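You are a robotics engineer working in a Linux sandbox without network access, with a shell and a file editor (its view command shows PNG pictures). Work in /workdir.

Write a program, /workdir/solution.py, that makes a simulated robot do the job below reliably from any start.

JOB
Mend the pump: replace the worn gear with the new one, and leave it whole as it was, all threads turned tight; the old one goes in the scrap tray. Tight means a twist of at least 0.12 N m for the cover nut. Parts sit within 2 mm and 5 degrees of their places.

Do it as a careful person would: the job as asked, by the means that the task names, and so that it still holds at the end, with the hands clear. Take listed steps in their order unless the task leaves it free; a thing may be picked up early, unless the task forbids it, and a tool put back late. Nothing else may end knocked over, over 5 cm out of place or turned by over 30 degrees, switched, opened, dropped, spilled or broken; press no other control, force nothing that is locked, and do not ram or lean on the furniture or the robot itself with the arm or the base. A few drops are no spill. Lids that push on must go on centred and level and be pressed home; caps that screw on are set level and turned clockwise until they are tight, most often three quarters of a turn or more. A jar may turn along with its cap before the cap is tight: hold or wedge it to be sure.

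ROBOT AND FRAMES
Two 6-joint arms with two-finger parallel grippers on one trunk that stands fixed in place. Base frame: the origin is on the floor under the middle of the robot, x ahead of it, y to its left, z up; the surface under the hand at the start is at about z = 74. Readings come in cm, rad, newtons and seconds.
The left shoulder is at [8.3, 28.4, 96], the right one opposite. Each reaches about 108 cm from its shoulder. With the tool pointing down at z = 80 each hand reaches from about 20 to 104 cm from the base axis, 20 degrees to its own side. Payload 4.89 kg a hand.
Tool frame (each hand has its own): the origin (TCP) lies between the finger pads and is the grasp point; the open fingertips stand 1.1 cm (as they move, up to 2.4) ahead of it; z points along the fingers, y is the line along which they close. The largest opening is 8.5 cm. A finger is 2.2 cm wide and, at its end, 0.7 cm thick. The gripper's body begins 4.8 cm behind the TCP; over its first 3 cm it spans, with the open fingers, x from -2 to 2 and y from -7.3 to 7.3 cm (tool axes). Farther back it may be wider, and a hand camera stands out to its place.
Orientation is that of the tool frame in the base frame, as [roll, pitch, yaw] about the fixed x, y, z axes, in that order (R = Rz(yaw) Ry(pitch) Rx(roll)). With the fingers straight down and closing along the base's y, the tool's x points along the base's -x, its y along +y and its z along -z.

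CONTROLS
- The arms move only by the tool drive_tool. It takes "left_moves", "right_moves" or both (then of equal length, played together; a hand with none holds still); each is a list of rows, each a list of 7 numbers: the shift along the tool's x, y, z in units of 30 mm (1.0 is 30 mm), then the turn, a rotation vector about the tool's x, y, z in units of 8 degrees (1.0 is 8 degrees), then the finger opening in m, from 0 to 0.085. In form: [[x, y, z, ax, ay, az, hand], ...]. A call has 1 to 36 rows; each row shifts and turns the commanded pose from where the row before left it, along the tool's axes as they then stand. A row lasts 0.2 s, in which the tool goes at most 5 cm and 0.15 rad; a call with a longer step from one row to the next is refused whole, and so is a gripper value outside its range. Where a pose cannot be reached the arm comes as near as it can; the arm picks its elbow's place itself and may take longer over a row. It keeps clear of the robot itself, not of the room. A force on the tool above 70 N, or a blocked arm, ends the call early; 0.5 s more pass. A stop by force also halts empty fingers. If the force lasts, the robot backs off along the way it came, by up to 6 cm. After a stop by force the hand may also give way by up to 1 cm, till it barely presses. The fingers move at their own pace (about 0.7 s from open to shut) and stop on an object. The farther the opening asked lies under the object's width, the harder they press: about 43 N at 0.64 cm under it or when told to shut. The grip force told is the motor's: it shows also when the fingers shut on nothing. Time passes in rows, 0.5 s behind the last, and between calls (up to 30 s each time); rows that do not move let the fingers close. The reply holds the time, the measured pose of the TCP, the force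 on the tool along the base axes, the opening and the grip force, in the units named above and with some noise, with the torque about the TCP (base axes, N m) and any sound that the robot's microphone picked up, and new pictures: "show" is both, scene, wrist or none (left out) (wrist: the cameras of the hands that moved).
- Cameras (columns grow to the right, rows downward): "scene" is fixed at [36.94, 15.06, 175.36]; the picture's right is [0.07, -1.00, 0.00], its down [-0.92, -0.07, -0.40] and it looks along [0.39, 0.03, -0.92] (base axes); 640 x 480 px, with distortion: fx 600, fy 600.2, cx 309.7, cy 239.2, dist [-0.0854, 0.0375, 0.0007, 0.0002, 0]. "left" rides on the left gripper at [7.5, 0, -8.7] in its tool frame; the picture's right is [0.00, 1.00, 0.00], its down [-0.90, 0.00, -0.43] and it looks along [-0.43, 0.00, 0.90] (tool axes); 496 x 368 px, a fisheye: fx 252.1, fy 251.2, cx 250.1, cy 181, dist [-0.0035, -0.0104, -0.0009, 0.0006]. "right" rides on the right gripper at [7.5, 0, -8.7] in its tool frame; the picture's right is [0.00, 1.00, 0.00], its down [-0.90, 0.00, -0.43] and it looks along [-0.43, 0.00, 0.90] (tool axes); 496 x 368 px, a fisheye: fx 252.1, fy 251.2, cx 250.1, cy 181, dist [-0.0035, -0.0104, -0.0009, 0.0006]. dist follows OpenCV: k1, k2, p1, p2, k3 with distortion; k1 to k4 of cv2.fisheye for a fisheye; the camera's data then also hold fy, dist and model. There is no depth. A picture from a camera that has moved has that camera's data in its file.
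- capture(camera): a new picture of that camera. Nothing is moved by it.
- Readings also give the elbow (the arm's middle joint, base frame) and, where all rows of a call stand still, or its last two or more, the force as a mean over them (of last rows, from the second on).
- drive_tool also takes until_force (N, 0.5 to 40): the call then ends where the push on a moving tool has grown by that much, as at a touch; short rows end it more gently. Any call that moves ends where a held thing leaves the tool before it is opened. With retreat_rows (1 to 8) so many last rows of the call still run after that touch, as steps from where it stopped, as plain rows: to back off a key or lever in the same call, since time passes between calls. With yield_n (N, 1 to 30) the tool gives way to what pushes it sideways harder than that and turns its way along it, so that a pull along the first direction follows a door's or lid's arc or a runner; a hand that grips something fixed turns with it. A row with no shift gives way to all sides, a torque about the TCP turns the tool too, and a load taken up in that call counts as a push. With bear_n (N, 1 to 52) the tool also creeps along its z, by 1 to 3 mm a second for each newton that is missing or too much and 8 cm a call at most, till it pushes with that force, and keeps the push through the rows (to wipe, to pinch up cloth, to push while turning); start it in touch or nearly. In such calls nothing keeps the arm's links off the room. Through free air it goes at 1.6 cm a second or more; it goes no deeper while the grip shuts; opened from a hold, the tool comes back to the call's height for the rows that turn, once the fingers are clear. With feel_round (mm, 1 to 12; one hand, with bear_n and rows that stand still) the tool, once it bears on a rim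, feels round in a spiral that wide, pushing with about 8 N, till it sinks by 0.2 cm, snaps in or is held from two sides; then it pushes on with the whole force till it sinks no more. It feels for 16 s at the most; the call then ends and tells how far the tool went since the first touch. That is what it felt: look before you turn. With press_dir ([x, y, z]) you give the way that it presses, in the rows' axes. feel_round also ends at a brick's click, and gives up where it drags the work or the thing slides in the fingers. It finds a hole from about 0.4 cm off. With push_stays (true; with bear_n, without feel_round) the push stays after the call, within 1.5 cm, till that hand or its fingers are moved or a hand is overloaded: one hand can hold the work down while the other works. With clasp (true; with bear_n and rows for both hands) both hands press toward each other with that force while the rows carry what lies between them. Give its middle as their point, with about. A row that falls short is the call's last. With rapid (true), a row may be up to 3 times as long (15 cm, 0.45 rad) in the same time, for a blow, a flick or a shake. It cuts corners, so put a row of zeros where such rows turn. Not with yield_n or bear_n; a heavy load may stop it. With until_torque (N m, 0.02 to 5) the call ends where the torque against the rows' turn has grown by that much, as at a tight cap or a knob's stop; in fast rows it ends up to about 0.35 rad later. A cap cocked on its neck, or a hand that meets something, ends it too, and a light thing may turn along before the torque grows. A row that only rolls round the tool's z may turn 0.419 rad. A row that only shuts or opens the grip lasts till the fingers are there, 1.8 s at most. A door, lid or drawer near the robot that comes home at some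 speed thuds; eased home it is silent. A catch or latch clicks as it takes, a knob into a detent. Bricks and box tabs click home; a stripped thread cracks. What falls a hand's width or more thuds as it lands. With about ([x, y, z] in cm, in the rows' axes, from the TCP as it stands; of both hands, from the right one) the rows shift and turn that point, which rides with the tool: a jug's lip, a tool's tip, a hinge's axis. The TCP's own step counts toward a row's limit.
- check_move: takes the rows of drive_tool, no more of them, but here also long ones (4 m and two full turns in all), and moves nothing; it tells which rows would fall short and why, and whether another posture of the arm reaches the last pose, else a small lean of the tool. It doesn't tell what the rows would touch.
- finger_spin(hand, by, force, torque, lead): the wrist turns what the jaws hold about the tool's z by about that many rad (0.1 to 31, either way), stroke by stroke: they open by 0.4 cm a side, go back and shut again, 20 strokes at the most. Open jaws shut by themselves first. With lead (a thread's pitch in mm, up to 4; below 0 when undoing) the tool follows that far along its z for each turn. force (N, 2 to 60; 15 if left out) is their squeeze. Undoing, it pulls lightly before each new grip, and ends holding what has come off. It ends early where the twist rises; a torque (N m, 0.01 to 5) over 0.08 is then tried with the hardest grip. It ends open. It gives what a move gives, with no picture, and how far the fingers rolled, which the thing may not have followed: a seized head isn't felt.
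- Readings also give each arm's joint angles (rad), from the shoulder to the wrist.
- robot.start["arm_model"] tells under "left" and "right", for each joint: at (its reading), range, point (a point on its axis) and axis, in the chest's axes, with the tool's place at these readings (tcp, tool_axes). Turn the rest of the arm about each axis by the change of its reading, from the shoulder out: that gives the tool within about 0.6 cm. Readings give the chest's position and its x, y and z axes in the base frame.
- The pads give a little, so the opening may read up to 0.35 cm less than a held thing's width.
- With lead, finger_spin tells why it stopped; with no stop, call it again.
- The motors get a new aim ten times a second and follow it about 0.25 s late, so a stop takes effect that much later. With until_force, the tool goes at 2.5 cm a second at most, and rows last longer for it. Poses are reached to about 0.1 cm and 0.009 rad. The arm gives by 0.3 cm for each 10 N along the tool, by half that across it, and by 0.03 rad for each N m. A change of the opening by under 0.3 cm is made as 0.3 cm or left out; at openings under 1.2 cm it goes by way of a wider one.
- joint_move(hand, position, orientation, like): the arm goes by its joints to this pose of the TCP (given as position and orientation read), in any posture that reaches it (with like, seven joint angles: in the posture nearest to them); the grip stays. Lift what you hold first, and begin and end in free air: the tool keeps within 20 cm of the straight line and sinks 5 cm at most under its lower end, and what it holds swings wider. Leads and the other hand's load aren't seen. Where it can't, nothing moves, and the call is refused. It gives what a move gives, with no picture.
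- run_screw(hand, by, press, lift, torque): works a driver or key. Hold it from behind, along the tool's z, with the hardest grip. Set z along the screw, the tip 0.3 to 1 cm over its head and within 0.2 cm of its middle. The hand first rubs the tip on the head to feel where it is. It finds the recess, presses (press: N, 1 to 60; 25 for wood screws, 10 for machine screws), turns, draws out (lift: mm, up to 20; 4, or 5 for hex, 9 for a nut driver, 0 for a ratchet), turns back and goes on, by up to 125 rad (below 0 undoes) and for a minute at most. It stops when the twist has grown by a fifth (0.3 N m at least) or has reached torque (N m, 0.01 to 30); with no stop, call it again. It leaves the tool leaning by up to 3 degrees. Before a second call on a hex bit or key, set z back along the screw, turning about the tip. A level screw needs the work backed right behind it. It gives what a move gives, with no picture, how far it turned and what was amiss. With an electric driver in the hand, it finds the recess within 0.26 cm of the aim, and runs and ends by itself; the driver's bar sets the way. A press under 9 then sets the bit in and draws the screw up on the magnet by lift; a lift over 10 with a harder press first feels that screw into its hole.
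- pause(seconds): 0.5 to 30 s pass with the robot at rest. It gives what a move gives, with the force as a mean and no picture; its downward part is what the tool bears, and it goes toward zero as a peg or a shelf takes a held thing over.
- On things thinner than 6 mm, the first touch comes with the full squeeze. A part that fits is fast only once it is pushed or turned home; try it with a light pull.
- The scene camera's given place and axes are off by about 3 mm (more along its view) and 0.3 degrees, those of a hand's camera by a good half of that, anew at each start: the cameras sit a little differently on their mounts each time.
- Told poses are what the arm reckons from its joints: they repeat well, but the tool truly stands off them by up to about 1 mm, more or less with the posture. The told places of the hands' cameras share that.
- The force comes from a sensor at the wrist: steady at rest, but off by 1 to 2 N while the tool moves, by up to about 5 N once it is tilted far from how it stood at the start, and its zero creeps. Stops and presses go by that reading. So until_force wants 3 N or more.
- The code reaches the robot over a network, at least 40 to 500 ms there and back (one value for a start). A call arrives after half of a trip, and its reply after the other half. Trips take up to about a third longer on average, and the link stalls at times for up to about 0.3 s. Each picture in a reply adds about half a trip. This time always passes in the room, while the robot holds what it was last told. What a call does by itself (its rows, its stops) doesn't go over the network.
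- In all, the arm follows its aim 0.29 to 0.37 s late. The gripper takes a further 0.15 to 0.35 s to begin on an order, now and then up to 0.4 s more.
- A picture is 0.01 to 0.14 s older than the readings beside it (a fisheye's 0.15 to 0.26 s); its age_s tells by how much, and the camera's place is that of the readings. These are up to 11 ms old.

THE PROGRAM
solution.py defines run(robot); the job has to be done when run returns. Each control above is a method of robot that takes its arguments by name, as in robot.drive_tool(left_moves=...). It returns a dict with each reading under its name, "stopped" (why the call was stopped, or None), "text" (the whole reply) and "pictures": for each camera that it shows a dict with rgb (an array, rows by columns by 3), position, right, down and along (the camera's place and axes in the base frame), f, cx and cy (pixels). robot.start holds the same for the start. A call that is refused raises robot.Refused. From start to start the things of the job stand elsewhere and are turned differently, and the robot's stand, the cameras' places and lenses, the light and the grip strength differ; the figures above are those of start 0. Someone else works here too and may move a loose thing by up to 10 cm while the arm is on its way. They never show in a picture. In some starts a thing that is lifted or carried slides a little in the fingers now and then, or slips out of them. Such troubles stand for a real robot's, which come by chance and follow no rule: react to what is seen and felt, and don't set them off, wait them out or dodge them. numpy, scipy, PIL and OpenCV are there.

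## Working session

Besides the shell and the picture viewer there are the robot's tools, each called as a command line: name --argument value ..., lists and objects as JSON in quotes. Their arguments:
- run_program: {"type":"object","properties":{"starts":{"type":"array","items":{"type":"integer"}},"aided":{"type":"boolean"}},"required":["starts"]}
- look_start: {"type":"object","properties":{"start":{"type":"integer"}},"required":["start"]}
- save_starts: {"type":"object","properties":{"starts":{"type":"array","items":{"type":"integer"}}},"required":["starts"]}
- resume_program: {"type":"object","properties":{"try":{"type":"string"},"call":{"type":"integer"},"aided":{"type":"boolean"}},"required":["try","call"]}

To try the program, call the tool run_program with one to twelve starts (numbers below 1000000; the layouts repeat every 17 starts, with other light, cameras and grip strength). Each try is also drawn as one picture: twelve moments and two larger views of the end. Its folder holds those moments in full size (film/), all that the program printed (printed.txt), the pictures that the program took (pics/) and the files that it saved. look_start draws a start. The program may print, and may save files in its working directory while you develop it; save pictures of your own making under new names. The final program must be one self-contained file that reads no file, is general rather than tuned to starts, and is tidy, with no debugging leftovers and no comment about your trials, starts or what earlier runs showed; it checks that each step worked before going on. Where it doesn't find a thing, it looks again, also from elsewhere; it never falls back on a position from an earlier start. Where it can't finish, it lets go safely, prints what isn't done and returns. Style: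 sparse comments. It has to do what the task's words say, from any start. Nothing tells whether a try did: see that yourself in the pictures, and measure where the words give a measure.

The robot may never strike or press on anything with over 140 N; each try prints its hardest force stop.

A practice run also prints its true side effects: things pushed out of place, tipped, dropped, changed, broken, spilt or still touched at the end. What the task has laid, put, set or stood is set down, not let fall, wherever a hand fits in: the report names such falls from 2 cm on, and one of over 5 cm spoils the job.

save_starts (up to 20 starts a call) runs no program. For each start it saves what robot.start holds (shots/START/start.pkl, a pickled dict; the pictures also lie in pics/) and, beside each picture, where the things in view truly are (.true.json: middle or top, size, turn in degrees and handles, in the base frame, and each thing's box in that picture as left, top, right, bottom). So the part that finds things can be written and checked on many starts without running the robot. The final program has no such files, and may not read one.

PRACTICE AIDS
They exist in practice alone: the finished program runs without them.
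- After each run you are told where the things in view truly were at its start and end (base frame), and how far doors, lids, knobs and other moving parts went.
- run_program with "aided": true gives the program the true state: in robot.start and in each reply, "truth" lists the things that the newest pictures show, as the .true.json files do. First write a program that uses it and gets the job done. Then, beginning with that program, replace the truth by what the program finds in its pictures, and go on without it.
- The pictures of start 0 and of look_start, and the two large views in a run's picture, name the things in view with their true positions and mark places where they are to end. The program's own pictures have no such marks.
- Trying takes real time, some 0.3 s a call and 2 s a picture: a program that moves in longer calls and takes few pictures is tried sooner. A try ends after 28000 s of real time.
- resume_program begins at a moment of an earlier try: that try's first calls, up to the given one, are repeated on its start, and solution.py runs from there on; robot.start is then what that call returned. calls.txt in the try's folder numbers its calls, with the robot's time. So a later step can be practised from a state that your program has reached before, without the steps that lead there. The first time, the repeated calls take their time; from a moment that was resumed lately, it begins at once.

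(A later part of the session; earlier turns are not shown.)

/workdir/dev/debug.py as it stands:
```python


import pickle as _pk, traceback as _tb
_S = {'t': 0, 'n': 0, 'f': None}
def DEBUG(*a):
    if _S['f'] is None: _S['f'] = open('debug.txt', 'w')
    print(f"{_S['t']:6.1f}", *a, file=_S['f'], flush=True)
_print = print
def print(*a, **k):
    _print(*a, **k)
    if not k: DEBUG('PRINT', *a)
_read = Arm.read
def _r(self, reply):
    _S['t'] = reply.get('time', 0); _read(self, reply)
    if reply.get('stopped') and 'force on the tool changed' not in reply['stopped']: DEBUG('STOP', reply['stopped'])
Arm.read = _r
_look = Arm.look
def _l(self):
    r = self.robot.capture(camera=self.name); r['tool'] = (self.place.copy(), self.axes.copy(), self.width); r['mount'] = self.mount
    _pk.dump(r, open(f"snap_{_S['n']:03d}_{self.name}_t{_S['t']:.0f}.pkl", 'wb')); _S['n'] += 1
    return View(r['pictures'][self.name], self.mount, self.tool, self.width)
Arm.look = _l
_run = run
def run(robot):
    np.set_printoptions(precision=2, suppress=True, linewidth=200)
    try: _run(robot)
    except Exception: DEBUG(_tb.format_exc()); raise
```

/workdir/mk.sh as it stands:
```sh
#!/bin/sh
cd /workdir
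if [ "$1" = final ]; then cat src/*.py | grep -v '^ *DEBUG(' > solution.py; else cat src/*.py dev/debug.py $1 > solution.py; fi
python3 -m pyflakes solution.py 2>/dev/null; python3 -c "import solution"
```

```bash
cd /workdir && cat src/30_job.py
```

```text
class Job:
    def __init__(self, robot):
        self.robot = robot
        self.arms = [Arm(robot, "left"), Arm(robot, "right")]
        self.parked, self.arm, self.pump, self.tray = [], None, None, None
        self.held, self.survey, self.done = None, [], []
        self.table = 74.0
        self.nuts = [Part("cover nut", NUTS, [x, 0, 1.5], coloured=brassy) for x in (STUD, -STUD)]
        self.cover = Part("cover", COVERS, [0, 0, 0])
        self.worn = Part("worn gear", GEARS, [-SHAFT, 0, -1.5], coloured=rusty)
        self.new = Part("new gear", GEARS, [-SHAFT, 0, -1.5], False, lambda tint: not rusty(tint))
        self.parts = self.nuts + [self.cover, self.worn, self.new]
        self.steps = [("find the pump", self.find_pump), ("find the new gear", self.locate, self.new),
                      ("take off the first nut", self.take_off, self.nuts[0]),
                      ("take off the second nut", self.take_off, self.nuts[1]),
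                      ("take off the cover", self.take_off, self.cover),
                      ("put the worn gear in the scrap tray", self.scrap),
                      ("fit the new gear", self.fit_gear), ("fit the cover", self.fit_cover),
                      ("tighten the first nut", self.fit_nut, self.nuts[0]),
                      ("tighten the second nut", self.fit_nut, self.nuts[1])]

    def mend(self):
        for name, step, *parts in self.steps:
            for _ in range(6):
                try:
                    DEBUG('STEP', name)
                    step(*parts)
                    break
                except (Trouble, self.robot.Refused) as trouble:
                    print(f"Could not {name} yet: {trouble}.")
                    self.let_go()
            else:
                return
            self.done.append(name)

    # Hands

    @property
    def clear(self):
        """The level above everything that stands around the pump."""
        return self.table + HOUSING + DRIVE_TOP + 0.8

    def park(self, arm):
        if arm not in self.parked:
            arm.travel(np.array([42, math.copysign(38, arm.base[1]), self.table + 34]), pointing_down(0), self.table + 26)
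            self.parked.append(arm)

    def use(self, arm):
        for other in self.arms:
            if other is not arm:
                self.park(other)
        self.arm, self.parked = arm, [other for other in self.arms if other is not arm]
        return arm

    def hand_for(self, place, spare=1.0):
        """The hand at work if it reaches place with ease, else the one that reaches it best."""
        place = np.append(place[:2], self.table + 10)
        if self.arm and self.arm.slack(place) > spare:
            return self.arm
        return max(self.arms, key=lambda arm: arm.slack(place))

    def hand_at_pump(self, part):
        """Takes a hand into use for the part's seat, with the pump measured by its own camera."""
        arm = self.use(self.hand_for((self.pump @ part.seat).place))
        if not arm.pump:
            self.measure_pump(arm, self.pump)
        return arm

    def let_go(self):
        """After a mishap: set down what is held, open the hand and raise it."""
        arm = self.arm
        try:
            if self.held:
                self.check_hold()
                self.rise()
                self.lay_aside(self.bare_table())
        except (Trouble, self.robot.Refused):
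            pass
        try:
            if self.held:
                arm.touch(arm.place[2] - self.table, step=0.3)
                self.release()
            if arm:
                arm.grip(max(arm.opening, min(arm.width + 1.2, 8.5)))
                arm.move(np.append(arm.aim[:2], max(arm.aim[2], min(self.clear + 2.5, arm.ceiling(arm.aim, arm.aim_axes)))))
        except (Trouble, self.robot.Refused) as trouble:
            print(f"The {arm.name} hand is not clear: {trouble}.")

    # Looking

    def scene(self):
        return View(self.robot.capture(camera="scene")["pictures"]["scene"])

    def overview(self, place):
        arm = self.use(self.hand_for(place, -8))
        return [arm.look_down(place, yaw * DEG, self.table + 29) for yaw in (-90, 90)] + [self.scene()]

    def find_pump(self):
        stations = [np.array([x, y, self.table + HOUSING]) for x, y in ((60, 0), (60, 35), (60, -35))]
        views = [View(picture) for picture in self.robot.start["pictures"].values()]
        for station in [None] + stations:
            views = views if station is None else self.overview(station)
            for guess in sweep(views, CLOSED_PUMP, attitudes(range(0, 180, 4)), stations[0] + [15, 0, 0], 50, 0.3)[:2]:
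                DEBUG('pump guess', guess.place, guess.score)
                if guess.score < 0.15 or max(arm.slack(guess.place) for arm in self.arms) < 0:
                    continue
                ends = guess.at([[-STUD, 0, 4], [STUD, 0, 4]])
                arm = self.use(max(self.arms, key=lambda arm: min(arm.slack(end) for end in ends)))
                view = arm.look_down(guess.place, -90 * DEG, self.table + 30)
                turned = [Pose(guess.place, axes) for axes in attitudes(range(0, 180, 2))]
                pose = scan([view], CLOSED_PUMP, turned, 8, 0.2)[0]
                DEBUG('pump close', pose.place, pose.score)
                if pose.score > 0.35:
                    return self.measure_pump(arm, pose)
        raise Trouble("no pump in sight")

    def measure_pump(self, arm, rough):
        """Fit the pump's pose and the error of this hand's camera to views from several sides."""
        shape = CLOSED_PUMP if self.cover.fitted else OPEN_PUMP
        views = [arm.look_down(rough.place, yaw * DEG, self.table + height)
                 for yaw, height in ((-90, 28), (-90, 14), (0, 14), (90, 14), (90, 28))]
        mount_doubt = [0.25, 0.25, 0.3, 0.005, 0.005, 0.005]
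        pose, _ = fit(views, shape, rough, [1, 1, 0.5, 0, 0, 0.1], mount_doubt, (8, 6, 4, 3, 2))
        if not self.pump:
            pose = scan(views, SHAFTS, [pose, pose @ Pose([0, 0, 0], turn(UP * math.pi))], 0, 0.08)[0]
        DEBUG('seen pump', pose.place, pose.score)
        pose.place[2] = self.feel_housing(arm, pose)
        pose, mount = fit(views, shape, pose, [1, 1, 0, 0, 0, 0.1], mount_doubt, (6, 4, 3, 2, 2, 2))
        DEBUG('pump', arm.name, pose.place.round(2), round(pose.yaw / DEG, 2), pose.score, mount.round(3))
        if pose.score < 0.35:
            raise Trouble("the pump could not be measured")
        arm.pump, arm.mount = pose, mount
        if not self.pump:
            self.pump, self.table, self.survey = pose, pose.place[2] - HOUSING, [views[0], views[-1], self.scene()]
            for nut in self.nuts:
                seats = [pose @ Pose(nut.seat.place, axes) for axes in attitudes(range(-30, 30, 6))]
                seen, _ = fit(views[1:4], NUT, scan(views[1:4], NUT, seats, 0.2, 0.08)[0], [0.1, 0.1, 0.1, 0, 0, 0.1], reaches=(2, 2))
                nut.seat.axes = pose.axes.T @ seen.axes
                DEBUG('nut seat', pose.within(seen.place).round(2), round(nut.seat.yaw / DEG, 1), seen.score)

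    def feel_housing(self, arm, pump):
        """The level of the housing's top, felt with a fingertip beside the nearer stud."""
        stud = max(pump.at([[-STUD, 0, 0], [STUD, 0, 0]]), key=arm.slack)
        top = 1.0 if self.cover.fitted else 0.0
        ahead = arm.ahead(stud)
        axes = pointing_down(ahead + wrap(pump.yaw + math.pi / 2 - ahead, math.pi))
        arm.travel(stud + UP * (top + fingertip(3) + 1.0), axes, self.clear + 2.5, 3.0)
        if not arm.touch(2.0, step=0.1):
            raise Trouble("the pump is not where it was seen")
        level = arm.place[2] - fingertip(3) - top
        arm.move(arm.aim + UP)
        return level

    def near_pump(self, place, margin=0.0):
        x, y, _ = np.abs(self.pump.within(place))
        return x < 8 + margin and y < 4 + margin

    def leads(self, part):
        """Places where a part may be: where it last was, then what pictures from above suggest."""
        last = [part.pose.place] if part.pose else []
        yield from last
        stations = [self.pump.place + [x, y, 0] for x, y in ((0, 0), (-18, 0), (-8, -26), (-8, 26))]
        for station in ([None] if self.survey else []) + last + stations:
            if station is None:
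                station, views, self.survey = self.pump.place, self.survey, []
            else:
                station = np.array([min(station[0], self.pump.place[0]), station[1], 0])
                views = self.overview(station)
            centre = np.append(station[:2], self.table + part.sort.shape.resting(UP * 0, np.eye(3)).place[2])
            if part is self.cover:
                found = sweep(views, COVER, COVERS.attitudes[::2], centre, 30, 0.2)
            else:
                found = clumps(views, centre, 32, part.sort.radius)
            others = [other.pose.place for other in self.parts if other.pose and not other.fitted and other is not part]
            found = [pose for pose in found if not self.near_pump(pose.place, 1.5)
                     and max(arm.slack(pose.place) for arm in self.arms) > -10
                     and all(np.linalg.norm((pose.place - other)[:2]) > 2 for other in others)][:6]
            for pose in found:
                pose.score += part.guesses(views, pose.place, self.table, 0.14)[0].score
            DEBUG('leads', [(pose.place.round(1), round(pose.score, 2)) for pose in sorted(found, key=best_first)])
            yield from (pose.place for pose in sorted(found, key=best_first)[:2])

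    def locate(self, part):
        for place in self.leads(part):
            arm = self.use(self.hand_for(place))
            yaws = sorted((-35 * DEG, 35 * DEG), key=lambda yaw: abs(yaw - lean_and_yaw(arm.axes)[1]))
            views = [arm.look_down(place + 2.5 * heading(yaw), yaw, self.clear + 2) for yaw in yaws]
            levels = [0, 1.1, 2.1] + [HOUSING, HOUSING + 1, HOUSING + 2] * int(self.near_pump(place, 1))
            pose = part.recognise(views, place, self.table + np.array(levels))
            if pose:
                if part is self.cover and abs(wrap(pose.yaw - part.pose.yaw)) > math.pi / 2:
                    pose.axes = pose.axes @ turn(UP * math.pi)
                part.pose = pose
                return
        raise Trouble(f"the {part.name} is not in sight")

    def bare_table(self):
        """A fresh map of the table in front of the pump: grid points and the room at each."""
        arm, place = self.arm, self.pump.place - [16, 0, 0]
        if self.held:
            arm.travel(np.append(place[:2], self.table + 26), pointing_down(0), self.table + 26)
        view = arm.look() if self.held else arm.look_down(place, 0, self.table + 30)
        grid = level_grid(np.append(place[:2], self.table), 280, 0.25)
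        return grid, bare_table(view, grid)

    # Picking up and setting down

    def grips(self, part, arm, most_lean):
        """Tool poses that grip the part where it lies, clear of the pump and the table. Best first."""
        grip, pose, options = part.grip, part.pose, []
        solid = CLOSED_PUMP if self.cover.fitted else OPEN_PUMP
        snug, ample = hand_points(grip.opening + 0.3), hand_points(grip.opening + 2.5)
        for closing in grip.closings:
            across = pose.axes @ heading(closing * DEG)
            for pitch in range(-180, 180, 5):
                along = turn(across * pitch * DEG) @ -pose.axes[:, 2]
                lean = math.acos(np.clip(-along[2], -1, 1))
                if lean > most_lean + pose.tilt * part.upright:
                    continue
                axes = np.stack([np.cross(across, along), across, along], 1)
                corner = 1.1 * abs(math.sin(pitch * DEG)) * part.upright
                tool = Pose(pose.at([0, 0, grip.height + corner]) + along * (grip.beyond - fingertip(grip.width)), axes)
                points = tool.at(snug)
                if (not arm.reaches(tool.place, axes) or not arm.reaches(tool.place - 3 * along, axes, 0.2)
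                        or points[:, 2].min() < self.table or solid.contains(self.pump.within(points)).any()):
                    continue
                tight = solid.contains(self.pump.within(tool.at(ample))).any()
                tool.score = -lean - 0.3 * tight - 0.1 * abs(lean_and_yaw(axes)[1]) - 0.3 * abs(across[2])
                tool.score -= abs(pitch * DEG) * part.upright
                options.append(tool)
        return sorted(options, key=best_first)

    def pick(self, part, tool):
        arm, grip = self.arm, part.grip
        above = tool.place - 3 * tool.axes[:, 2]
        arm.travel(above, tool.axes, self.clear + 2.5, grip.opening)
        if not part.fitted:
            score = scan([arm.look()], part.sort.shape, [part.pose], 0.25, 0.08)[0].score
            DEBUG('before grip', round(score, 2), round(part.pose.score, 2))
            if score < 0.4 * part.pose.score:
                raise Trouble(f"the {part.name} has moved")
        arm.move(tool.place, step=0.4, free=False, until_force=6)
        if np.linalg.norm(arm.place - tool.place) > 0.6:
            arm.move(above)
            raise Trouble(f"something is in the way at the {part.name}")
        arm.grip(0)
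        DEBUG('gripped', part.name, arm.width, (arm.place - tool.place).round(2), arm.force)
        if abs(arm.width - grip.width) > 0.3:
            arm.grip(grip.opening)
            raise Trouble(f"the fingers missed the {part.name}")
        held = arm.tool.inverse() @ part.pose
        held.place[1] -= held.at([0, 0, grip.height])[1]
        self.held = part, held, arm.width
        if arm.move(arm.aim + UP * (4.2 if part.fitted else 1.5), step=0.4, free=False, until_force=15):
            self.check_hold()
            arm.move(tool.place, step=0.4, free=False, until_force=6)
            self.release()
            raise Trouble(f"the {part.name} is stuck")
        part.fitted = False
        self.check_hold()

    def check_hold(self):
        part, held, width = self.held
        part.pose = self.arm.tool @ held
        if self.arm.width < width - 0.5:
            self.held, part.fitted = None, False
            raise Trouble(f"the {part.name} slipped out of the fingers")

    def carrying_height(self):
        part, held, _ = self.held
        return self.clear - ((Pose([0, 0, 0], self.arm.axes) @ held).at(part.sort.shape.corners)[:, 2]).min()

    def rise(self):
        arm = self.arm
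        arm.move(np.append(arm.aim[:2], max(arm.aim[2], min(self.carrying_height(), arm.ceiling(arm.aim, arm.aim_axes)))))

    def carry(self, place, axes):
        self.arm.travel(place, axes, self.carrying_height() + 0.3)
        self.check_hold()

    def release(self, back=3.0):
        arm, (part, held, width) = self.arm, self.held
        part.pose, self.held = arm.tool @ held, None
        arm.grip(min(width + 1.4, 8.5))
        arm.move(arm.aim - back * arm.aim_axes[:, 2], step=1.0)

    def set_down(self, tool):
        """Lower what is held from just above the tool pose until it stands, and let it go."""
        arm = self.arm
        met = arm.touch(arm.aim[2] - tool.place[2] + 0.8, step=0.15)
        DEBUG('set down', met, (arm.place - tool.place).round(2))
        self.check_hold()
        if not met:
            raise Trouble(f"there is nothing under the {self.held[0].name}")
        self.release()

    def lay_aside(self, table, taker=None):
        """Set the held part on bare table within the taker's reach, as near upright as the hand can turn it."""
        arm, (part, held, width), (grid, room) = self.arm, self.held, table
        pose, hand = arm.tool @ held, hand_points(width + 1.4)
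        wanted = part.sort.room + 4 * (not part.upright)
        spots, rooms = grid[::6, ::6].reshape(-1, 3), room[::6, ::6].ravel()
        cost = np.linalg.norm(spots - pose.place, axis=1) - 2 * np.minimum(rooms, wanted + 2)
        spots = [spots[k] for k in np.argsort(cost) if rooms[k] > part.sort.room and spots[k, 0] < self.pump.place[0]
                 and all(a.slack(spots[k] + UP * 8) > 3 for a in (arm, taker or arm))]
        hinge = np.cross(UP, pose.axes[:, 2])
        hinge /= max(np.linalg.norm(hinge), 1e-9)
        for tilt in REST_TILTS:
            axes = turn(hinge * (tilt * DEG - pose.tilt)) @ pose.axes
            if (axes @ held.axes.T)[2, 2] > -math.cos(58 * DEG):
                continue
            for spot in spots[:120]:
                for yaw in sorted(range(-180, 180, 15), key=abs):
                    tool = part.sort.shape.resting(spot, turn(UP * yaw * DEG) @ axes) @ held.inverse()
                    points = tool.at(hand)
                    low = points[points[:, 2] < self.table + 12]
                    cells = np.clip(np.rint((low - grid[0, 0])[:, :2] / 0.25).astype(int), 0, len(grid) - 1)
                    wrist = tool.place - arm.hand_length * tool.axes[:, 2]
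                    if (arm.reaches(tool.place, tool.axes, 1.0) and arm.reaches(tool.place + UP * 8, tool.axes)
                            and min(34, spot[0] - 5) < wrist[0] < spot[0] + 5 and room[tuple(cells.T)].min() > 0):
                        DEBUG('lay', part.name, tilt, spot, yaw, round(math.degrees(math.acos(-tool.axes[2, 2]))))
                        self.carry(tool.place + UP * 2.0, tool.axes)
                        return self.set_down(tool)
        raise Trouble(f"there is no room for the {part.name}")

    def fetch(self, part, arm, suits=lambda tool: True):
        """Get the part upright into this hand, standing it up or handing it over by the table if need be."""
        for _ in range(7):
            if part.fitted:
                part.pose = (arm.pump or self.pump) @ part.seat
            else:
                self.locate(part)
            tools = [tool for tool in self.grips(part, arm, 1 * DEG) if suits(tool)] if part.upright else []
            if tools:
                self.use(arm)
                return self.pick(part, tools[0])
            choices = [(tools[0], helper) for helper in self.arms for tools in [self.grips(part, helper, 33 * DEG)] if tools]
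            if not choices:
                raise Trouble(f"no hand can get at the {part.name}")
            tool, helper = max(choices, key=lambda choice: choice[0].score + 0.2 * (choice[1] is self.arm))
            self.use(helper)
            table = self.bare_table()
            self.pick(part, tool)
            self.lay_aside(table, arm)
        raise Trouble(f"the {part.name} does not stay upright")

    # Threads

    def stroke(self, way, height, span=math.inf, step=0.41, **options):
        """Grip a nut anew and turn it; way is 1 to tighten, -1 to undo. Returns the angle and any stop."""
        arm = self.arm
        back = (way * arm.roll(arm.place, arm.axes) + 163 * DEG) // (60 * DEG) * 60 * DEG
        if height is not None:
            arm.grip(2.7)
            arm.follow(arm.rolling(-way * back, start=(np.append(arm.aim[:2], height), arm.aim_axes)) or arm.line(arm.aim))
            arm.grip(0)
        if abs(arm.width - NUTS.upright_grip.width) > 0.3:
            raise Trouble("the fingers missed the nut")
        before = way * arm.roll(arm.place, arm.axes)
        stopped = arm.follow(arm.rolling(way * min(span, 160 * DEG - before), step=step), free=False, **options)
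        DEBUG('stroke', round((way * arm.roll(arm.place, arm.axes) - before) / DEG), arm.place.round(2), arm.force, arm.twist, arm.width, stopped)
        return way * arm.roll(arm.place, arm.axes) - before, stopped

    def nut_holds(self):
        """A light pull tells whether the gripped nut is on its thread."""
        arm, place, before = self.arm, self.arm.aim, self.arm.place[2]
        arm.move(place + UP * 0.45, step=0.15, free=False)
        DEBUG('pull', round(arm.place[2] - before, 2), arm.force)
        holds = arm.force[2] - self.idle_force < -4
        arm.move(place, step=0.3, free=False)
        return holds

    def nut_grips(self, nut, way):
        """Tool poses on the flats of the seated nut, those with the longest stroke ahead first."""
        arm, grip = self.arm, NUTS.upright_grip
        seat = arm.pump @ nut.seat
        place = seat.place + UP * (fingertip(grip.width) - grip.beyond)
        tools = [Pose(place, pointing_down(seat.yaw + (90 + closing) * DEG)) for closing in grip.closings]
        return sorted((tool for tool in tools if arm.reaches(tool.place, tool.axes, 0)), key=lambda tool: way * arm.roll(place, tool.axes))

    def unscrew(self, nut):
        arm, turns = self.arm, 0
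        tool = self.nut_grips(nut, -1)[0]
        arm.travel(tool.place + UP * 2.2, tool.axes, self.clear + 2.5, 2.7)
        self.idle_force = arm.force[2]
        arm.settle(tool.place + UP * 0.05, tool.axes)
        while turns < THREAD / PITCH + 0.3 or self.nut_holds():
            if turns > 2 * THREAD / PITCH:
                raise Trouble("the nut does not come off")
            angle, stopped = self.stroke(-1, tool.place[2] + min(PITCH * (turns + 0.4), THREAD))
            if stopped:
                raise Trouble(f"the nut does not turn ({stopped})")
            turns += angle / (2 * math.pi)
        self.held = nut, tool.inverse() @ arm.pump @ nut.seat, arm.width
        nut.fitted = False
        arm.move(arm.aim + UP, step=0.3, free=False, until_force=10)
        self.check_hold()

    def fit_nut(self, nut):
        arm = self.hand_at_pump(nut)
        if nut.fitted:
            self.take_off(nut)
        self.fetch(nut, arm)
        tool, held = self.nut_grips(nut, 1)[0], self.held[1]
        place = tool.place - tool.axes @ (held.place * [1, 1, 0])
        self.carry(place + UP * 2.6, tool.axes)
        self.idle_force = arm.force[2]
        for shift in SEARCH[:5]:
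            arm.settle(place + shift + UP * 1.8, arm.aim_axes)
            met = arm.touch(1.5, step=0.1)
            DEBUG('nut on stud', met, (arm.place - place).round(2))
            self.check_hold()
            if met:
                arm.move(arm.aim - UP * 0.15, free=False)
                angle, _ = self.stroke(1, None)
                self.check_hold()
                if self.nut_holds():
                    break
            arm.move(place + UP * 2.6)
            arm.follow(arm.rolling(arm.roll(place, tool.axes) - arm.roll(place, arm.aim_axes)) or arm.line(arm.aim))
        else:
            raise Trouble("the nut does not take the thread")
        nut.fitted, self.held = True, None
        arm.grip(2.7)
        arm.move(np.append(tool.place[:2], arm.aim[2]))
        left = THREAD / PITCH * 2 * math.pi - angle
        while True:
            height = tool.place[2] + max(PITCH * (left / (2 * math.pi) - 0.4), 0)
            if left > 60 * DEG:
                span = (left - 45 * DEG) if left < 360 * DEG else math.inf
                angle, stopped = self.stroke(1, height, span, until_torque=0.08)
            else:
                angle, stopped = self.stroke(1, height, step=0.05, until_torque=0.18)
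                if stopped:
                    break
            left -= angle
            if left < -4 * math.pi or (stopped and left > 2 * math.pi):
                raise Trouble("the nut does not run down its thread")
        DEBUG('left', round((left - angle) / DEG), arm.twist)
        arm.grip(2.7)
        arm.move(arm.aim + UP * 2.5)

    # The steps

    def take_off(self, part):
        arm = self.hand_at_pump(part)
        table = self.bare_table()
        if part.fitted and part.sort is NUTS:
            self.unscrew(part)
        else:
            self.fetch(part, arm)
        self.lay_aside(table)

    def find_tray(self):
        level = np.append(self.pump.place[:2], self.table + 3)
        stations = [self.pump.place + [-4, y, 0] for y in (-30, 30, 0)]
        if self.tray is None:
            views = [View(picture) for picture in self.robot.start["pictures"].values()]
            self.tray = next((tray for view in views for tray in [red_tray(view, level)] if tray is not None), None)
        for station in ([] if self.tray is None else [self.tray.mean(0)]) + stations:
            view = self.use(self.hand_for(station, -12)).look_down(station, 0, self.table + 28)
            self.tray = red_tray(view, level)
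            if self.tray is not None:
                DEBUG('tray', self.tray.mean(0))
                return
        raise Trouble("the scrap tray is not in sight")

    def depth_in_tray(self, place):
        return cv2.pointPolygonTest(self.tray, (float(place[0]), float(place[1])), True)

    def scrap(self):
        worn = self.worn
        self.find_tray()
        spots = level_grid(np.append(self.tray.mean(0), self.table + 0.4), 13, 0.6).reshape(-1, 3)
        spots = sorted((spot for spot in spots if self.depth_in_tray(spot) > 4.5), key=lambda spot: np.linalg.norm(spot[:2] - self.tray.mean(0)))
        source = (self.pump @ worn.seat if worn.fitted else worn.pose).place
        arms = sorted(self.arms, key=lambda arm: (arm.slack(source + UP * 4) < 1, not arm.pump))
        options = [(arm, spot) for arm in arms for spot in spots if arm.slack(spot + UP * 14) > 0.5]
        if not options:
            raise Trouble("the scrap tray is out of reach")
        arm, spot = options[0]
        self.fetch(worn, arm)
        tool = GEAR.resting(spot, turn(UP * -lean_and_yaw(arm.axes)[1]) @ worn.pose.axes) @ self.held[1].inverse()
        self.carry(tool.place + UP * 4, tool.axes)
        red, shown = redness(arm.look(), level_grid(spot, 40, 0.25))
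        DEBUG('red', red.sum() / max(shown.sum(), 1))
        if red.sum() < 0.45 * shown.sum():
            raise Trouble("the scrap tray has moved")
        self.set_down(tool)
        self.find_tray()
        if self.depth_in_tray(worn.pose.place) < 2:
            raise Trouble("the worn gear is not in the scrap tray")

    def insert(self, part, seats, entry, tolerance, twists):
        """Fetch a part and lower it from the entry height into one of its like seats."""
        arm = self.arm

        def homes(held):
            tools = [seat @ held.inverse() for seat in seats]
            tools = [tool for tool in tools if arm.reaches(tool.place, tool.axes) and abs(tool.axes[:, 1] @ self.pump.axes[:, 0]) < 0.35]
            return sorted(tools, key=lambda tool: abs(arm.roll(tool.place, tool.axes)))

        self.fetch(part, arm, lambda tool: homes(tool.inverse() @ part.pose))
        tool = homes(self.held[1])[0]
        self.carry(tool.place + UP * (entry + 0.7), tool.axes)
        for shift, twist in zip(SEARCH, twists):
            arm.settle(tool.place + shift + UP * entry, turn(UP * twist * DEG) @ tool.axes)
            DEBUG('entry', (arm.place - tool.place).round(2), (turn_between(tool.axes, arm.axes) / DEG).round(2))
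            met = arm.touch(entry + 0.6, force=5, step=0.15)
            DEBUG('insert', part.name, met, (arm.place - tool.place).round(2), arm.force)
            self.check_hold()
            if arm.place[2] - tool.place[2] < tolerance:
                self.release()
                part.fitted = True
                return
        raise Trouble(f"the {part.name} does not go in")

    def fit_gear(self):
        arm = self.hand_at_pump(self.new)
        drive = arm.pump @ Pose([SHAFT, 0, -1.5])
        views = [arm.look_down(drive.place + 5 * heading(yaw), yaw, self.clear + 2) for yaw in (-40 * DEG, 40 * DEG)]
        guess = scan(views, GEAR_FACE, [drive @ Pose([0, 0, 0], axes) for axes in attitudes(range(0, 36, 3))], 0.1, 0.08)[0]
        drive, _ = fit(views, GEAR_FACE, guess, [0.05, 0.05, 0, 0, 0, 0.1], reaches=(2, 2))
        DEBUG('drive', round(wrap(drive.yaw - arm.pump.yaw, 36 * DEG) / DEG, 1), drive.score, arm.pump.within(drive.place))
        # A gap of the new gear has to meet a tooth of the drive gear.
        spin = 18 * DEG - (drive.yaw - arm.pump.yaw)
        seats = [arm.pump @ Pose(self.new.seat.place, turn(UP * spin) @ axes) for axes in attitudes(range(0, 360, 36))]
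        self.insert(self.new, seats, 3.9, 1.0, (0, 0, 4, -4, 0))

    def fit_cover(self):
        arm = self.hand_at_pump(self.cover)
        self.insert(self.cover, [arm.pump @ self.cover.seat], 4.5, 1.0, (0, 0, 0, 0, 0, 1, -1))


SEARCH = np.array([[0, 0, 0], [0.1, 0, 0], [-0.1, 0, 0], [0, 0.1, 0], [0, -0.1, 0], [0, 0, 0], [0, 0, 0]])


def run(robot):
    job = Job(robot)
    job.mend()
    if job.arm:
        job.park(job.arm)
    missing = [step[0] for step in job.steps if step[0] not in job.done]
    print("Not done: " + "; ".join(missing) + "." if missing else "The pump is mended.")
```

```bash
cd /workdir && ./mk.sh && ls runs | tail -5
```

```text
014_start8
014_start9
015_start14
015_start15
015_start16
```

run_program --starts '[0,3]' --aided true

```text
start 0: the program ran to its end; ended at 752 s after 328 calls; force stops 0; side effects: none; picture: runs/016_start0/film.png
truly, at the start (base frame, cm): long drive gear middle [73.5, 26.8, 80.1], turned -90.0 degrees; new gear middle [83.6, 19.8, 77.1], turned -50.0 degrees; pump cover middle [73.5, 25.0, 81.2], turned -90.0 degrees; cover nut middle [73.5, 31.4, 81.7], turned -90.0 degrees; cover nut middle [73.5, 18.6, 81.7], turned -90.0 degrees; worn gear middle [73.5, 23.2, 79.1], turned -72.0 degrees; scrap tray top [73.5, -8.5, 74.4], turned -90.0 degrees; scrap tray middle [73.5, -8.5, 75.5], turned -90.0 degrees; wooden gear block middle [73.5, 6.0, 75.1], turned -90.0 degrees; steel parts tray middle [74.0, 51.5, 74.7], turned -90.0 degrees
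truly, at the end (base frame, cm): long drive gear middle [73.5, 26.8, 80.1], turned -90.0 degrees; new gear middle [73.5, 23.2, 79.1], turned -144.0 degrees; pump cover middle [73.5, 25.0, 81.2], turned -90.0 degrees; cover nut middle [73.5, 31.4, 81.7], turned 82.0 degrees; cover nut middle [73.5, 18.6, 81.7], turned 80.0 degrees; worn gear middle [73.3, -8.5, 77.5], turned -104.0 degrees; scrap tray top [73.5, -8.5, 74.4], turned -90.0 degrees
Could not take off the first nut yet: the left hand did not get to its place (stopped in row 13 (left hand): the held thing left the tool; the commanded pose is now the measured one).
Could not fit the cover yet: the cover has moved.
The pump is mended.

start 3: the program ran to its end; ended at 715 s after 308 calls; force stops 0; side effects: none; picture: runs/016_start3/film.png
truly, at the start (base frame, cm): long drive gear middle [58.5, 21.8, 80.1], turned -90.0 degrees; new gear middle [43.5, 18.0, 77.1], turned 42.0 degrees; pump cover middle [58.5, 20.0, 81.2], turned -90.0 degrees; cover nut middle [58.5, 26.4, 81.7], turned -90.0 degrees; cover nut middle [58.5, 13.6, 81.7], turned -90.0 degrees; worn gear middle [58.5, 18.2, 79.1], turned -72.0 degrees; scrap tray top [58.5, -13.5, 74.4], turned -90.0 degrees; steel parts tray middle [59.0, 46.5, 74.7], turned -90.0 degrees; scrap tray middle [58.5, -13.5, 75.5], turned -90.0 degrees; wooden gear block middle [58.5, 1.0, 75.1], turned -90.0 degrees
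truly, at the end (base frame, cm): long drive gear middle [58.5, 21.8, 80.1], turned -93.0 degrees; new gear middle [58.5, 18.2, 79.1], turned -32.0 degrees; pump cover middle [58.5, 20.0, 81.2], turned -90.0 degrees; cover nut middle [58.5, 26.4, 81.7], turned 79.0 degrees; cover nut middle [58.5, 13.6, 81.7], turned 141.0 degrees; worn gear middle [58.6, -13.6, 77.5], turned -108.0 degrees; scrap tray top [58.5, -13.5, 74.4], turned -90.0 degrees; steel parts tray middle [59.0, 46.5, 74.7], turned -90.0 degrees; scrap tray middle [58.5, -13.5, 75.5], turned -90.0 degrees
Could not take off the second nut yet: row 1 steps farther than a row can; nothing moved.
The pump is mended.
```

```bash
cd /workdir && cut -c1-220 runs/016_start0/debug.txt
```

```text
   0.0 STEP find the pump
   0.0 pump guess [73.2 25.1 80.2] 0.5273168087005615
  18.8 pump close [73.4 25.1 80.2] 0.8046547174453735
  30.7 seen pump [73.41 24.92 80.05] 0.7243602275848389
  39.8 pump left [73.41 24.92 80.18] 89.7 0.7964966893196106 [ 0.04  0.04 -0.18 -0.    0.    0.  ]
  39.8 nut seat [ 6.37 -0.    1.54] -0.0 0.4681447446346283
  39.8 nut seat [-6.38 -0.01  1.5 ] 0.6 0.41161370277404785
  39.8 STEP find the new gear
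  39.8 leads [(array([83.7, 19.6, 76.7]), np.float64(0.85)), (array([89.7, 19.4, 76.7]), np.float64(0.43)), (array([66.8, 40.6, 76.7]), np.float64(0.41)), (array([105.1,  44.6,  76.7]), np.float64(0.4)), (array([67.9, 34
  50.1 recognise new gear True 0.58 [83.55 19.77 76.68] 0 22.2 [array([0.38, 0.37, 0.35], dtype=float32), array([0.41, 0.42, 0.45], dtype=float32)]
  50.1 STEP take off the first nut
  70.9 stroke 282 [73.43 31.34 83.89] [-0.3  0.4  3.5] -0.02 1.68 None
  81.2 stroke 300 [73.42 31.35 84.04] [-0.1  0.6  2.6] -0.01 1.68 None
  91.7 stroke 301 [73.43 31.36 84.17] [-0.4  0.9  2.5] -0.01 1.68 None
 102.3 stroke 300 [73.42 31.34 84.32] [-0.6 -0.1  3. ] -0.02 1.68 None
 112.7 stroke 300 [73.41 31.32 84.42] [-1.   0.8  3.2] -0.01 1.68 None
 123.3 stroke 300 [73.43 31.34 84.53] [-0.7  0.5  2.8] -0.01 1.68 None
 133.6 stroke 300 [73.42 31.32 84.66] [-0.2  0.6  3. ] -0.01 1.68 None
 144.2 stroke 300 [73.43 31.36 84.67] [-0.4  1.1  3.6] 0.02 1.68 None
 146.0 pull 0.34 [-0.2  0.7  0.2]
 149.2 lay cover nut 0 [58.41 31.92 73.97] -180 0
 152.8 STOP stopped in row 13 (left hand): the held thing left the tool; the commanded pose is now the measured one
 152.8 PRINT Could not take off the first nut yet: the left hand did not get to its place (stopped in row 13 (left hand): the held thing left the tool; the commanded pose is now the measured one).
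 155.6 STEP take off the first nut
 164.4 recognise cover nut False 0.1 [57.19 29.32 75.93] 90 73.6 [array([0.09, 0.2 , 0.3 ], dtype=float32), array([0.29, 0.37, 0.43], dtype=float32)]
 171.7 leads [(array([57.7, 27. , 74.5]), np.float64(1.0)), (array([68. , 14.9, 74.5]), np.float64(0.78)), (array([68. , 34.8, 74.5]), np.float64(0.75)), (array([77.6,  5.9, 74.5]), np.float64(0.7)), (array([67.2,  8.8, 
 180.1 recognise cover nut True 0.56 [57.74 27.02 74.89] 90 105.2 [array([0.34, 0.28, 0.15], dtype=float32), array([ 0.17,  0.06, -0.2 ], dtype=float32)]
 187.2 before grip 0.61 0.56
 192.1 gripped cover nut 1.96 [ 0.02 -0.03  0.05] [-0.81  0.56 -0.11]
 194.0 lay cover nut 43 [53.91 15.42 73.97] -15 47
 202.5 set down True [ 0.03 -0.13  0.21]
 212.1 recognise cover nut True 0.69 [53.94 15.08 74.46] 0 27.8 [array([ 0.51,  0.35, -0.08], dtype=float32), array([0.85, 0.67, 0.25], dtype=float32)]
 215.4 before grip 0.7 0.69
 220.0 gripped cover nut 1.72 [ 0.08 -0.    0.03] [-0.49  0.22  0.7 ]
 221.8 lay cover nut 0 [53.91 15.42 73.97] 0 0
 228.7 set down True [ 0.07 -0.06 -0.02]
 232.2 STEP take off the second nut
 250.6 stroke 272 [73.36 18.56 83.86] [-1.6  3.1  3.5] -0.01 1.68 None
 261.6 stroke 300 [73.43 18.57 83.97] [-1.2 -0.1  3.1] -0.02 1.68 None
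 272.1 stroke 300 [73.41 18.57 84.19] [-0.5  0.3  3.3] -0.01 1.68 None
 282.7 stroke 300 [73.44 18.52 84.29] [ 0.9 -0.2  3.4] -0.02 1.68 None
 293.4 stroke 300 [73.42 18.56 84.39] [0.2 0.  2.7] -0.01 1.68 None
 303.7 stroke 300 [73.42 18.55 84.52] [-0.8  0.3  2.7] -0.01 1.68 None
 314.1 stroke 300 [73.38 18.54 84.64] [-0.8  0.6  2. ] -0.02 1.68 None
 324.4 stroke 300 [73.4  18.53 84.69] [-1.7  1.3  3.9] 0.02 1.68 None
 326.2 pull 0.34 [-0.9  1.  -0.3]
 329.4 lay cover nut 0 [58.41 24.42 73.97] -135 0
 337.4 set down True [ 0.01 -0.04  0.06]
 340.6 STEP take off the cover
 353.1 gripped cover 2.68 [ 0.02  0.03 -0.03] [-0.4   0.07  0.76]
 356.3 lay cover 0 [53.91 36.42 73.97] 0 0
 363.8 set down True [0.08 0.01 0.04]
 366.9 STEP put the worn gear in the scrap tray
 372.5 tray [73.26 -8.53]
 380.3 gripped worn gear 1.4 [-0.01 -0.04  0.06] [-0.68  0.82  0.54]
 387.7 red 0.8625792811839323
 394.3 set down True [-0.06 -0.08  0.43]
 400.5 tray [73.41 -8.53]
 400.5 STEP fit the new gear
 406.4 drive 0.0 0.6994037628173828 [ 1.81 -0.01 -1.5 ]
 410.9 recognise new gear True 0.6 [83.57 19.78 76.62] 0 22.1 [array([0.47, 0.47, 0.49], dtype=float32), array([0.34, 0.34, 0.33], dtype=float32)]
 415.2 before grip 0.6 0.6
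 420.0 gripped new gear 1.36 [ 0.02 -0.01  0.04] [-0.12  1.06  0.34]
 428.1 entry [0.04 0.02 3.93] [-0.3  -0.4   0.13]
 434.8 insert new gear True [ 0.02  0.01 -0.06] [-0.1  0.2 -1.4]
 438.0 STEP fit the cover
 443.1 recognise cover True 0.95 [54.06 36.49 73.82] 0 89.6 [array([0.63, 0.61, 0.59], dtype=float32), array([0.88, 0.86, 0.84], dtype=float32)]
 447.9 before grip 0.11 0.95
 447.9 PRINT Could not fit the cover yet: the cover has moved.
 451.3 STEP fit the cover
 456.0 recognise cover False 0.14 [51.77 36.47 75.12] 0 107.3 [array([0.28, 0.38, 0.43], dtype=float32), array([0.1 , 0.2 , 0.26], dtype=float32)]
 463.7 leads [(array([49.7, 41.1, 74. ]), 1.6), (array([72.1, 38.3, 74. ]), 0.54), (array([79.9, 48.3, 74. ]), 0.52), (array([64.5, 26.9, 74. ]), 0.37), (array([38.3, 41.3, 74. ]), 0.31), (array([62.9, 54.1, 74. ]), 0.3)
 474.7 recognise cover True 0.95 [49.84 40.87 73.81] 0 87.3 [array([0.85, 0.83, 0.8 ], dtype=float32), array([0.61, 0.58, 0.57], dtype=float32)]
 480.1 before grip 0.86 0.95
 485.6 gripped cover 2.68 [0.02 0.04 0.06] [-1.5   0.53  2.56]
 493.3 entry [0.01 0.02 4.49] [0.18 0.06 0.07]
 500.2 insert cover True [0.01 0.03 0.51] [-0.7 -0.1 -1.9]
 503.3 STEP tighten the first nut
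 508.1 recognise cover nut True 0.68 [53.99 15.34 74.5 ] 0 27.9 [array([0.84, 0.67, 0.24], dtype=float32), array([ 0.51,  0.35, -0.09], dtype=float32)]
 511.3 before grip 0.72 0.68
 515.8 gripped cover nut 1.68 [-0.02 -0.05 -0.04] [-0.4   0.12  1.36]
 527.5 nut on stud True [-0.   -0.02  0.92]
 532.1 stroke 277 [73.47 31.34 84.51] [ 0.   3.  -0.1] 0.05 1.68 None
 533.9 pull 0.01 [ 2.1  2.5 -8.1]
 547.9 stroke 300 [73.46 31.34 84.3 ] [-0.7 -0.3  0.5] 0.03 1.68 None
 558.4 stroke 300 [73.44 31.35 84.22] [-0.2 -0.1  0.7] 0.02 1.72 None
 569.0 stroke 300 [73.45 31.33 84.12] [-0.9 -0.1  0.1] 0.02 1.68 None
 579.4 stroke 300 [73.45 31.33 83.93] [-0.3 -0.2  0.2] 0.03 1.68 None
 589.9 stroke 299 [73.45 31.32 83.85] [-0.9  0.5  0.4] 0.04 1.72 None
 600.7 stroke 300 [73.44 31.35 83.71] [-0.3 -0.2  0.6] 0.03 1.68 None
 608.8 stroke 38 [73.43 31.36 83.73] [-0.2  0.2  0.4] 0.02 1.68 None
 618.7 STOP stopped in row 20 (left hand): the torque grew by the amount asked; the commanded pose is now the measured one
 618.7 stroke 53 [73.43 31.35 83.71] [-0.8  0.7  0.3] -0.12 1.68 stopped in row 20 (left hand): the torque grew by the amount asked; the commanded pose is now the measured one
 618.7 left -8 -0.12
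 621.5 STEP tighten the second nut
 626.7 recognise cover nut True 0.69 [58.38 24.37 74.48] 0 45.5 [array([0.88, 0.71, 0.28], dtype=float32), array([ 0.54,  0.38, -0.05], dtype=float32)]
 630.0 before grip 0.72 0.69
 634.7 gripped cover nut 1.68 [-0.   -0.01 -0.06] [ 0.   -0.11  0.44]
 646.0 nut on stud True [ 0.08 -0.    0.85]
 650.8 stroke 289 [73.43 18.54 84.46] [3.7 0.1 0.9] 0.03 1.68 None
 652.5 pull 0.0 [ 5.2 -0.4 -6.9]
 669.3 stroke 300 [73.43 18.56 84.35] [-0.2 -0.2 -2.2] 0.01 1.68 None
 680.9 stroke 300 [73.43 18.54 84.22] [-0.7 -0.1  0.2] 0.03 1.68 None
 691.4 stroke 300 [73.42 18.54 84.07] [-1.2  0.1  0.3] 0.02 1.68 None
 703.0 stroke 300 [73.41 18.53 83.97] [ 0.1  0.4 -2.3] 0.01 1.68 None
 715.5 stroke 300 [73.43 18.57 83.84] [-0.8  0.1 -2.1] -0.01 1.68 None
 727.6 stroke 300 [73.42 18.53 83.7 ] [ 0.  -0.2  0.1] 0.03 1.68 None
 735.5 stroke 27 [73.46 18.54 83.68] [ 0.2  0.5 -0.1] 0.02 1.68 None
 745.0 STOP stopped in row 21 (left hand): the torque grew by the amount asked; the commanded pose is now the measured one
 745.0 stroke 55 [73.44 18.55 83.67] [-0.7 -0.1  0.4] -0.16 1.68 stopped in row 21 (left hand): the torque grew by the amount asked; the commanded pose is now the measured one
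 745.0 left -10 -0.16
 752.1 PRINT The pump is mended.
```

View /workdir/runs/016_start0/film.png

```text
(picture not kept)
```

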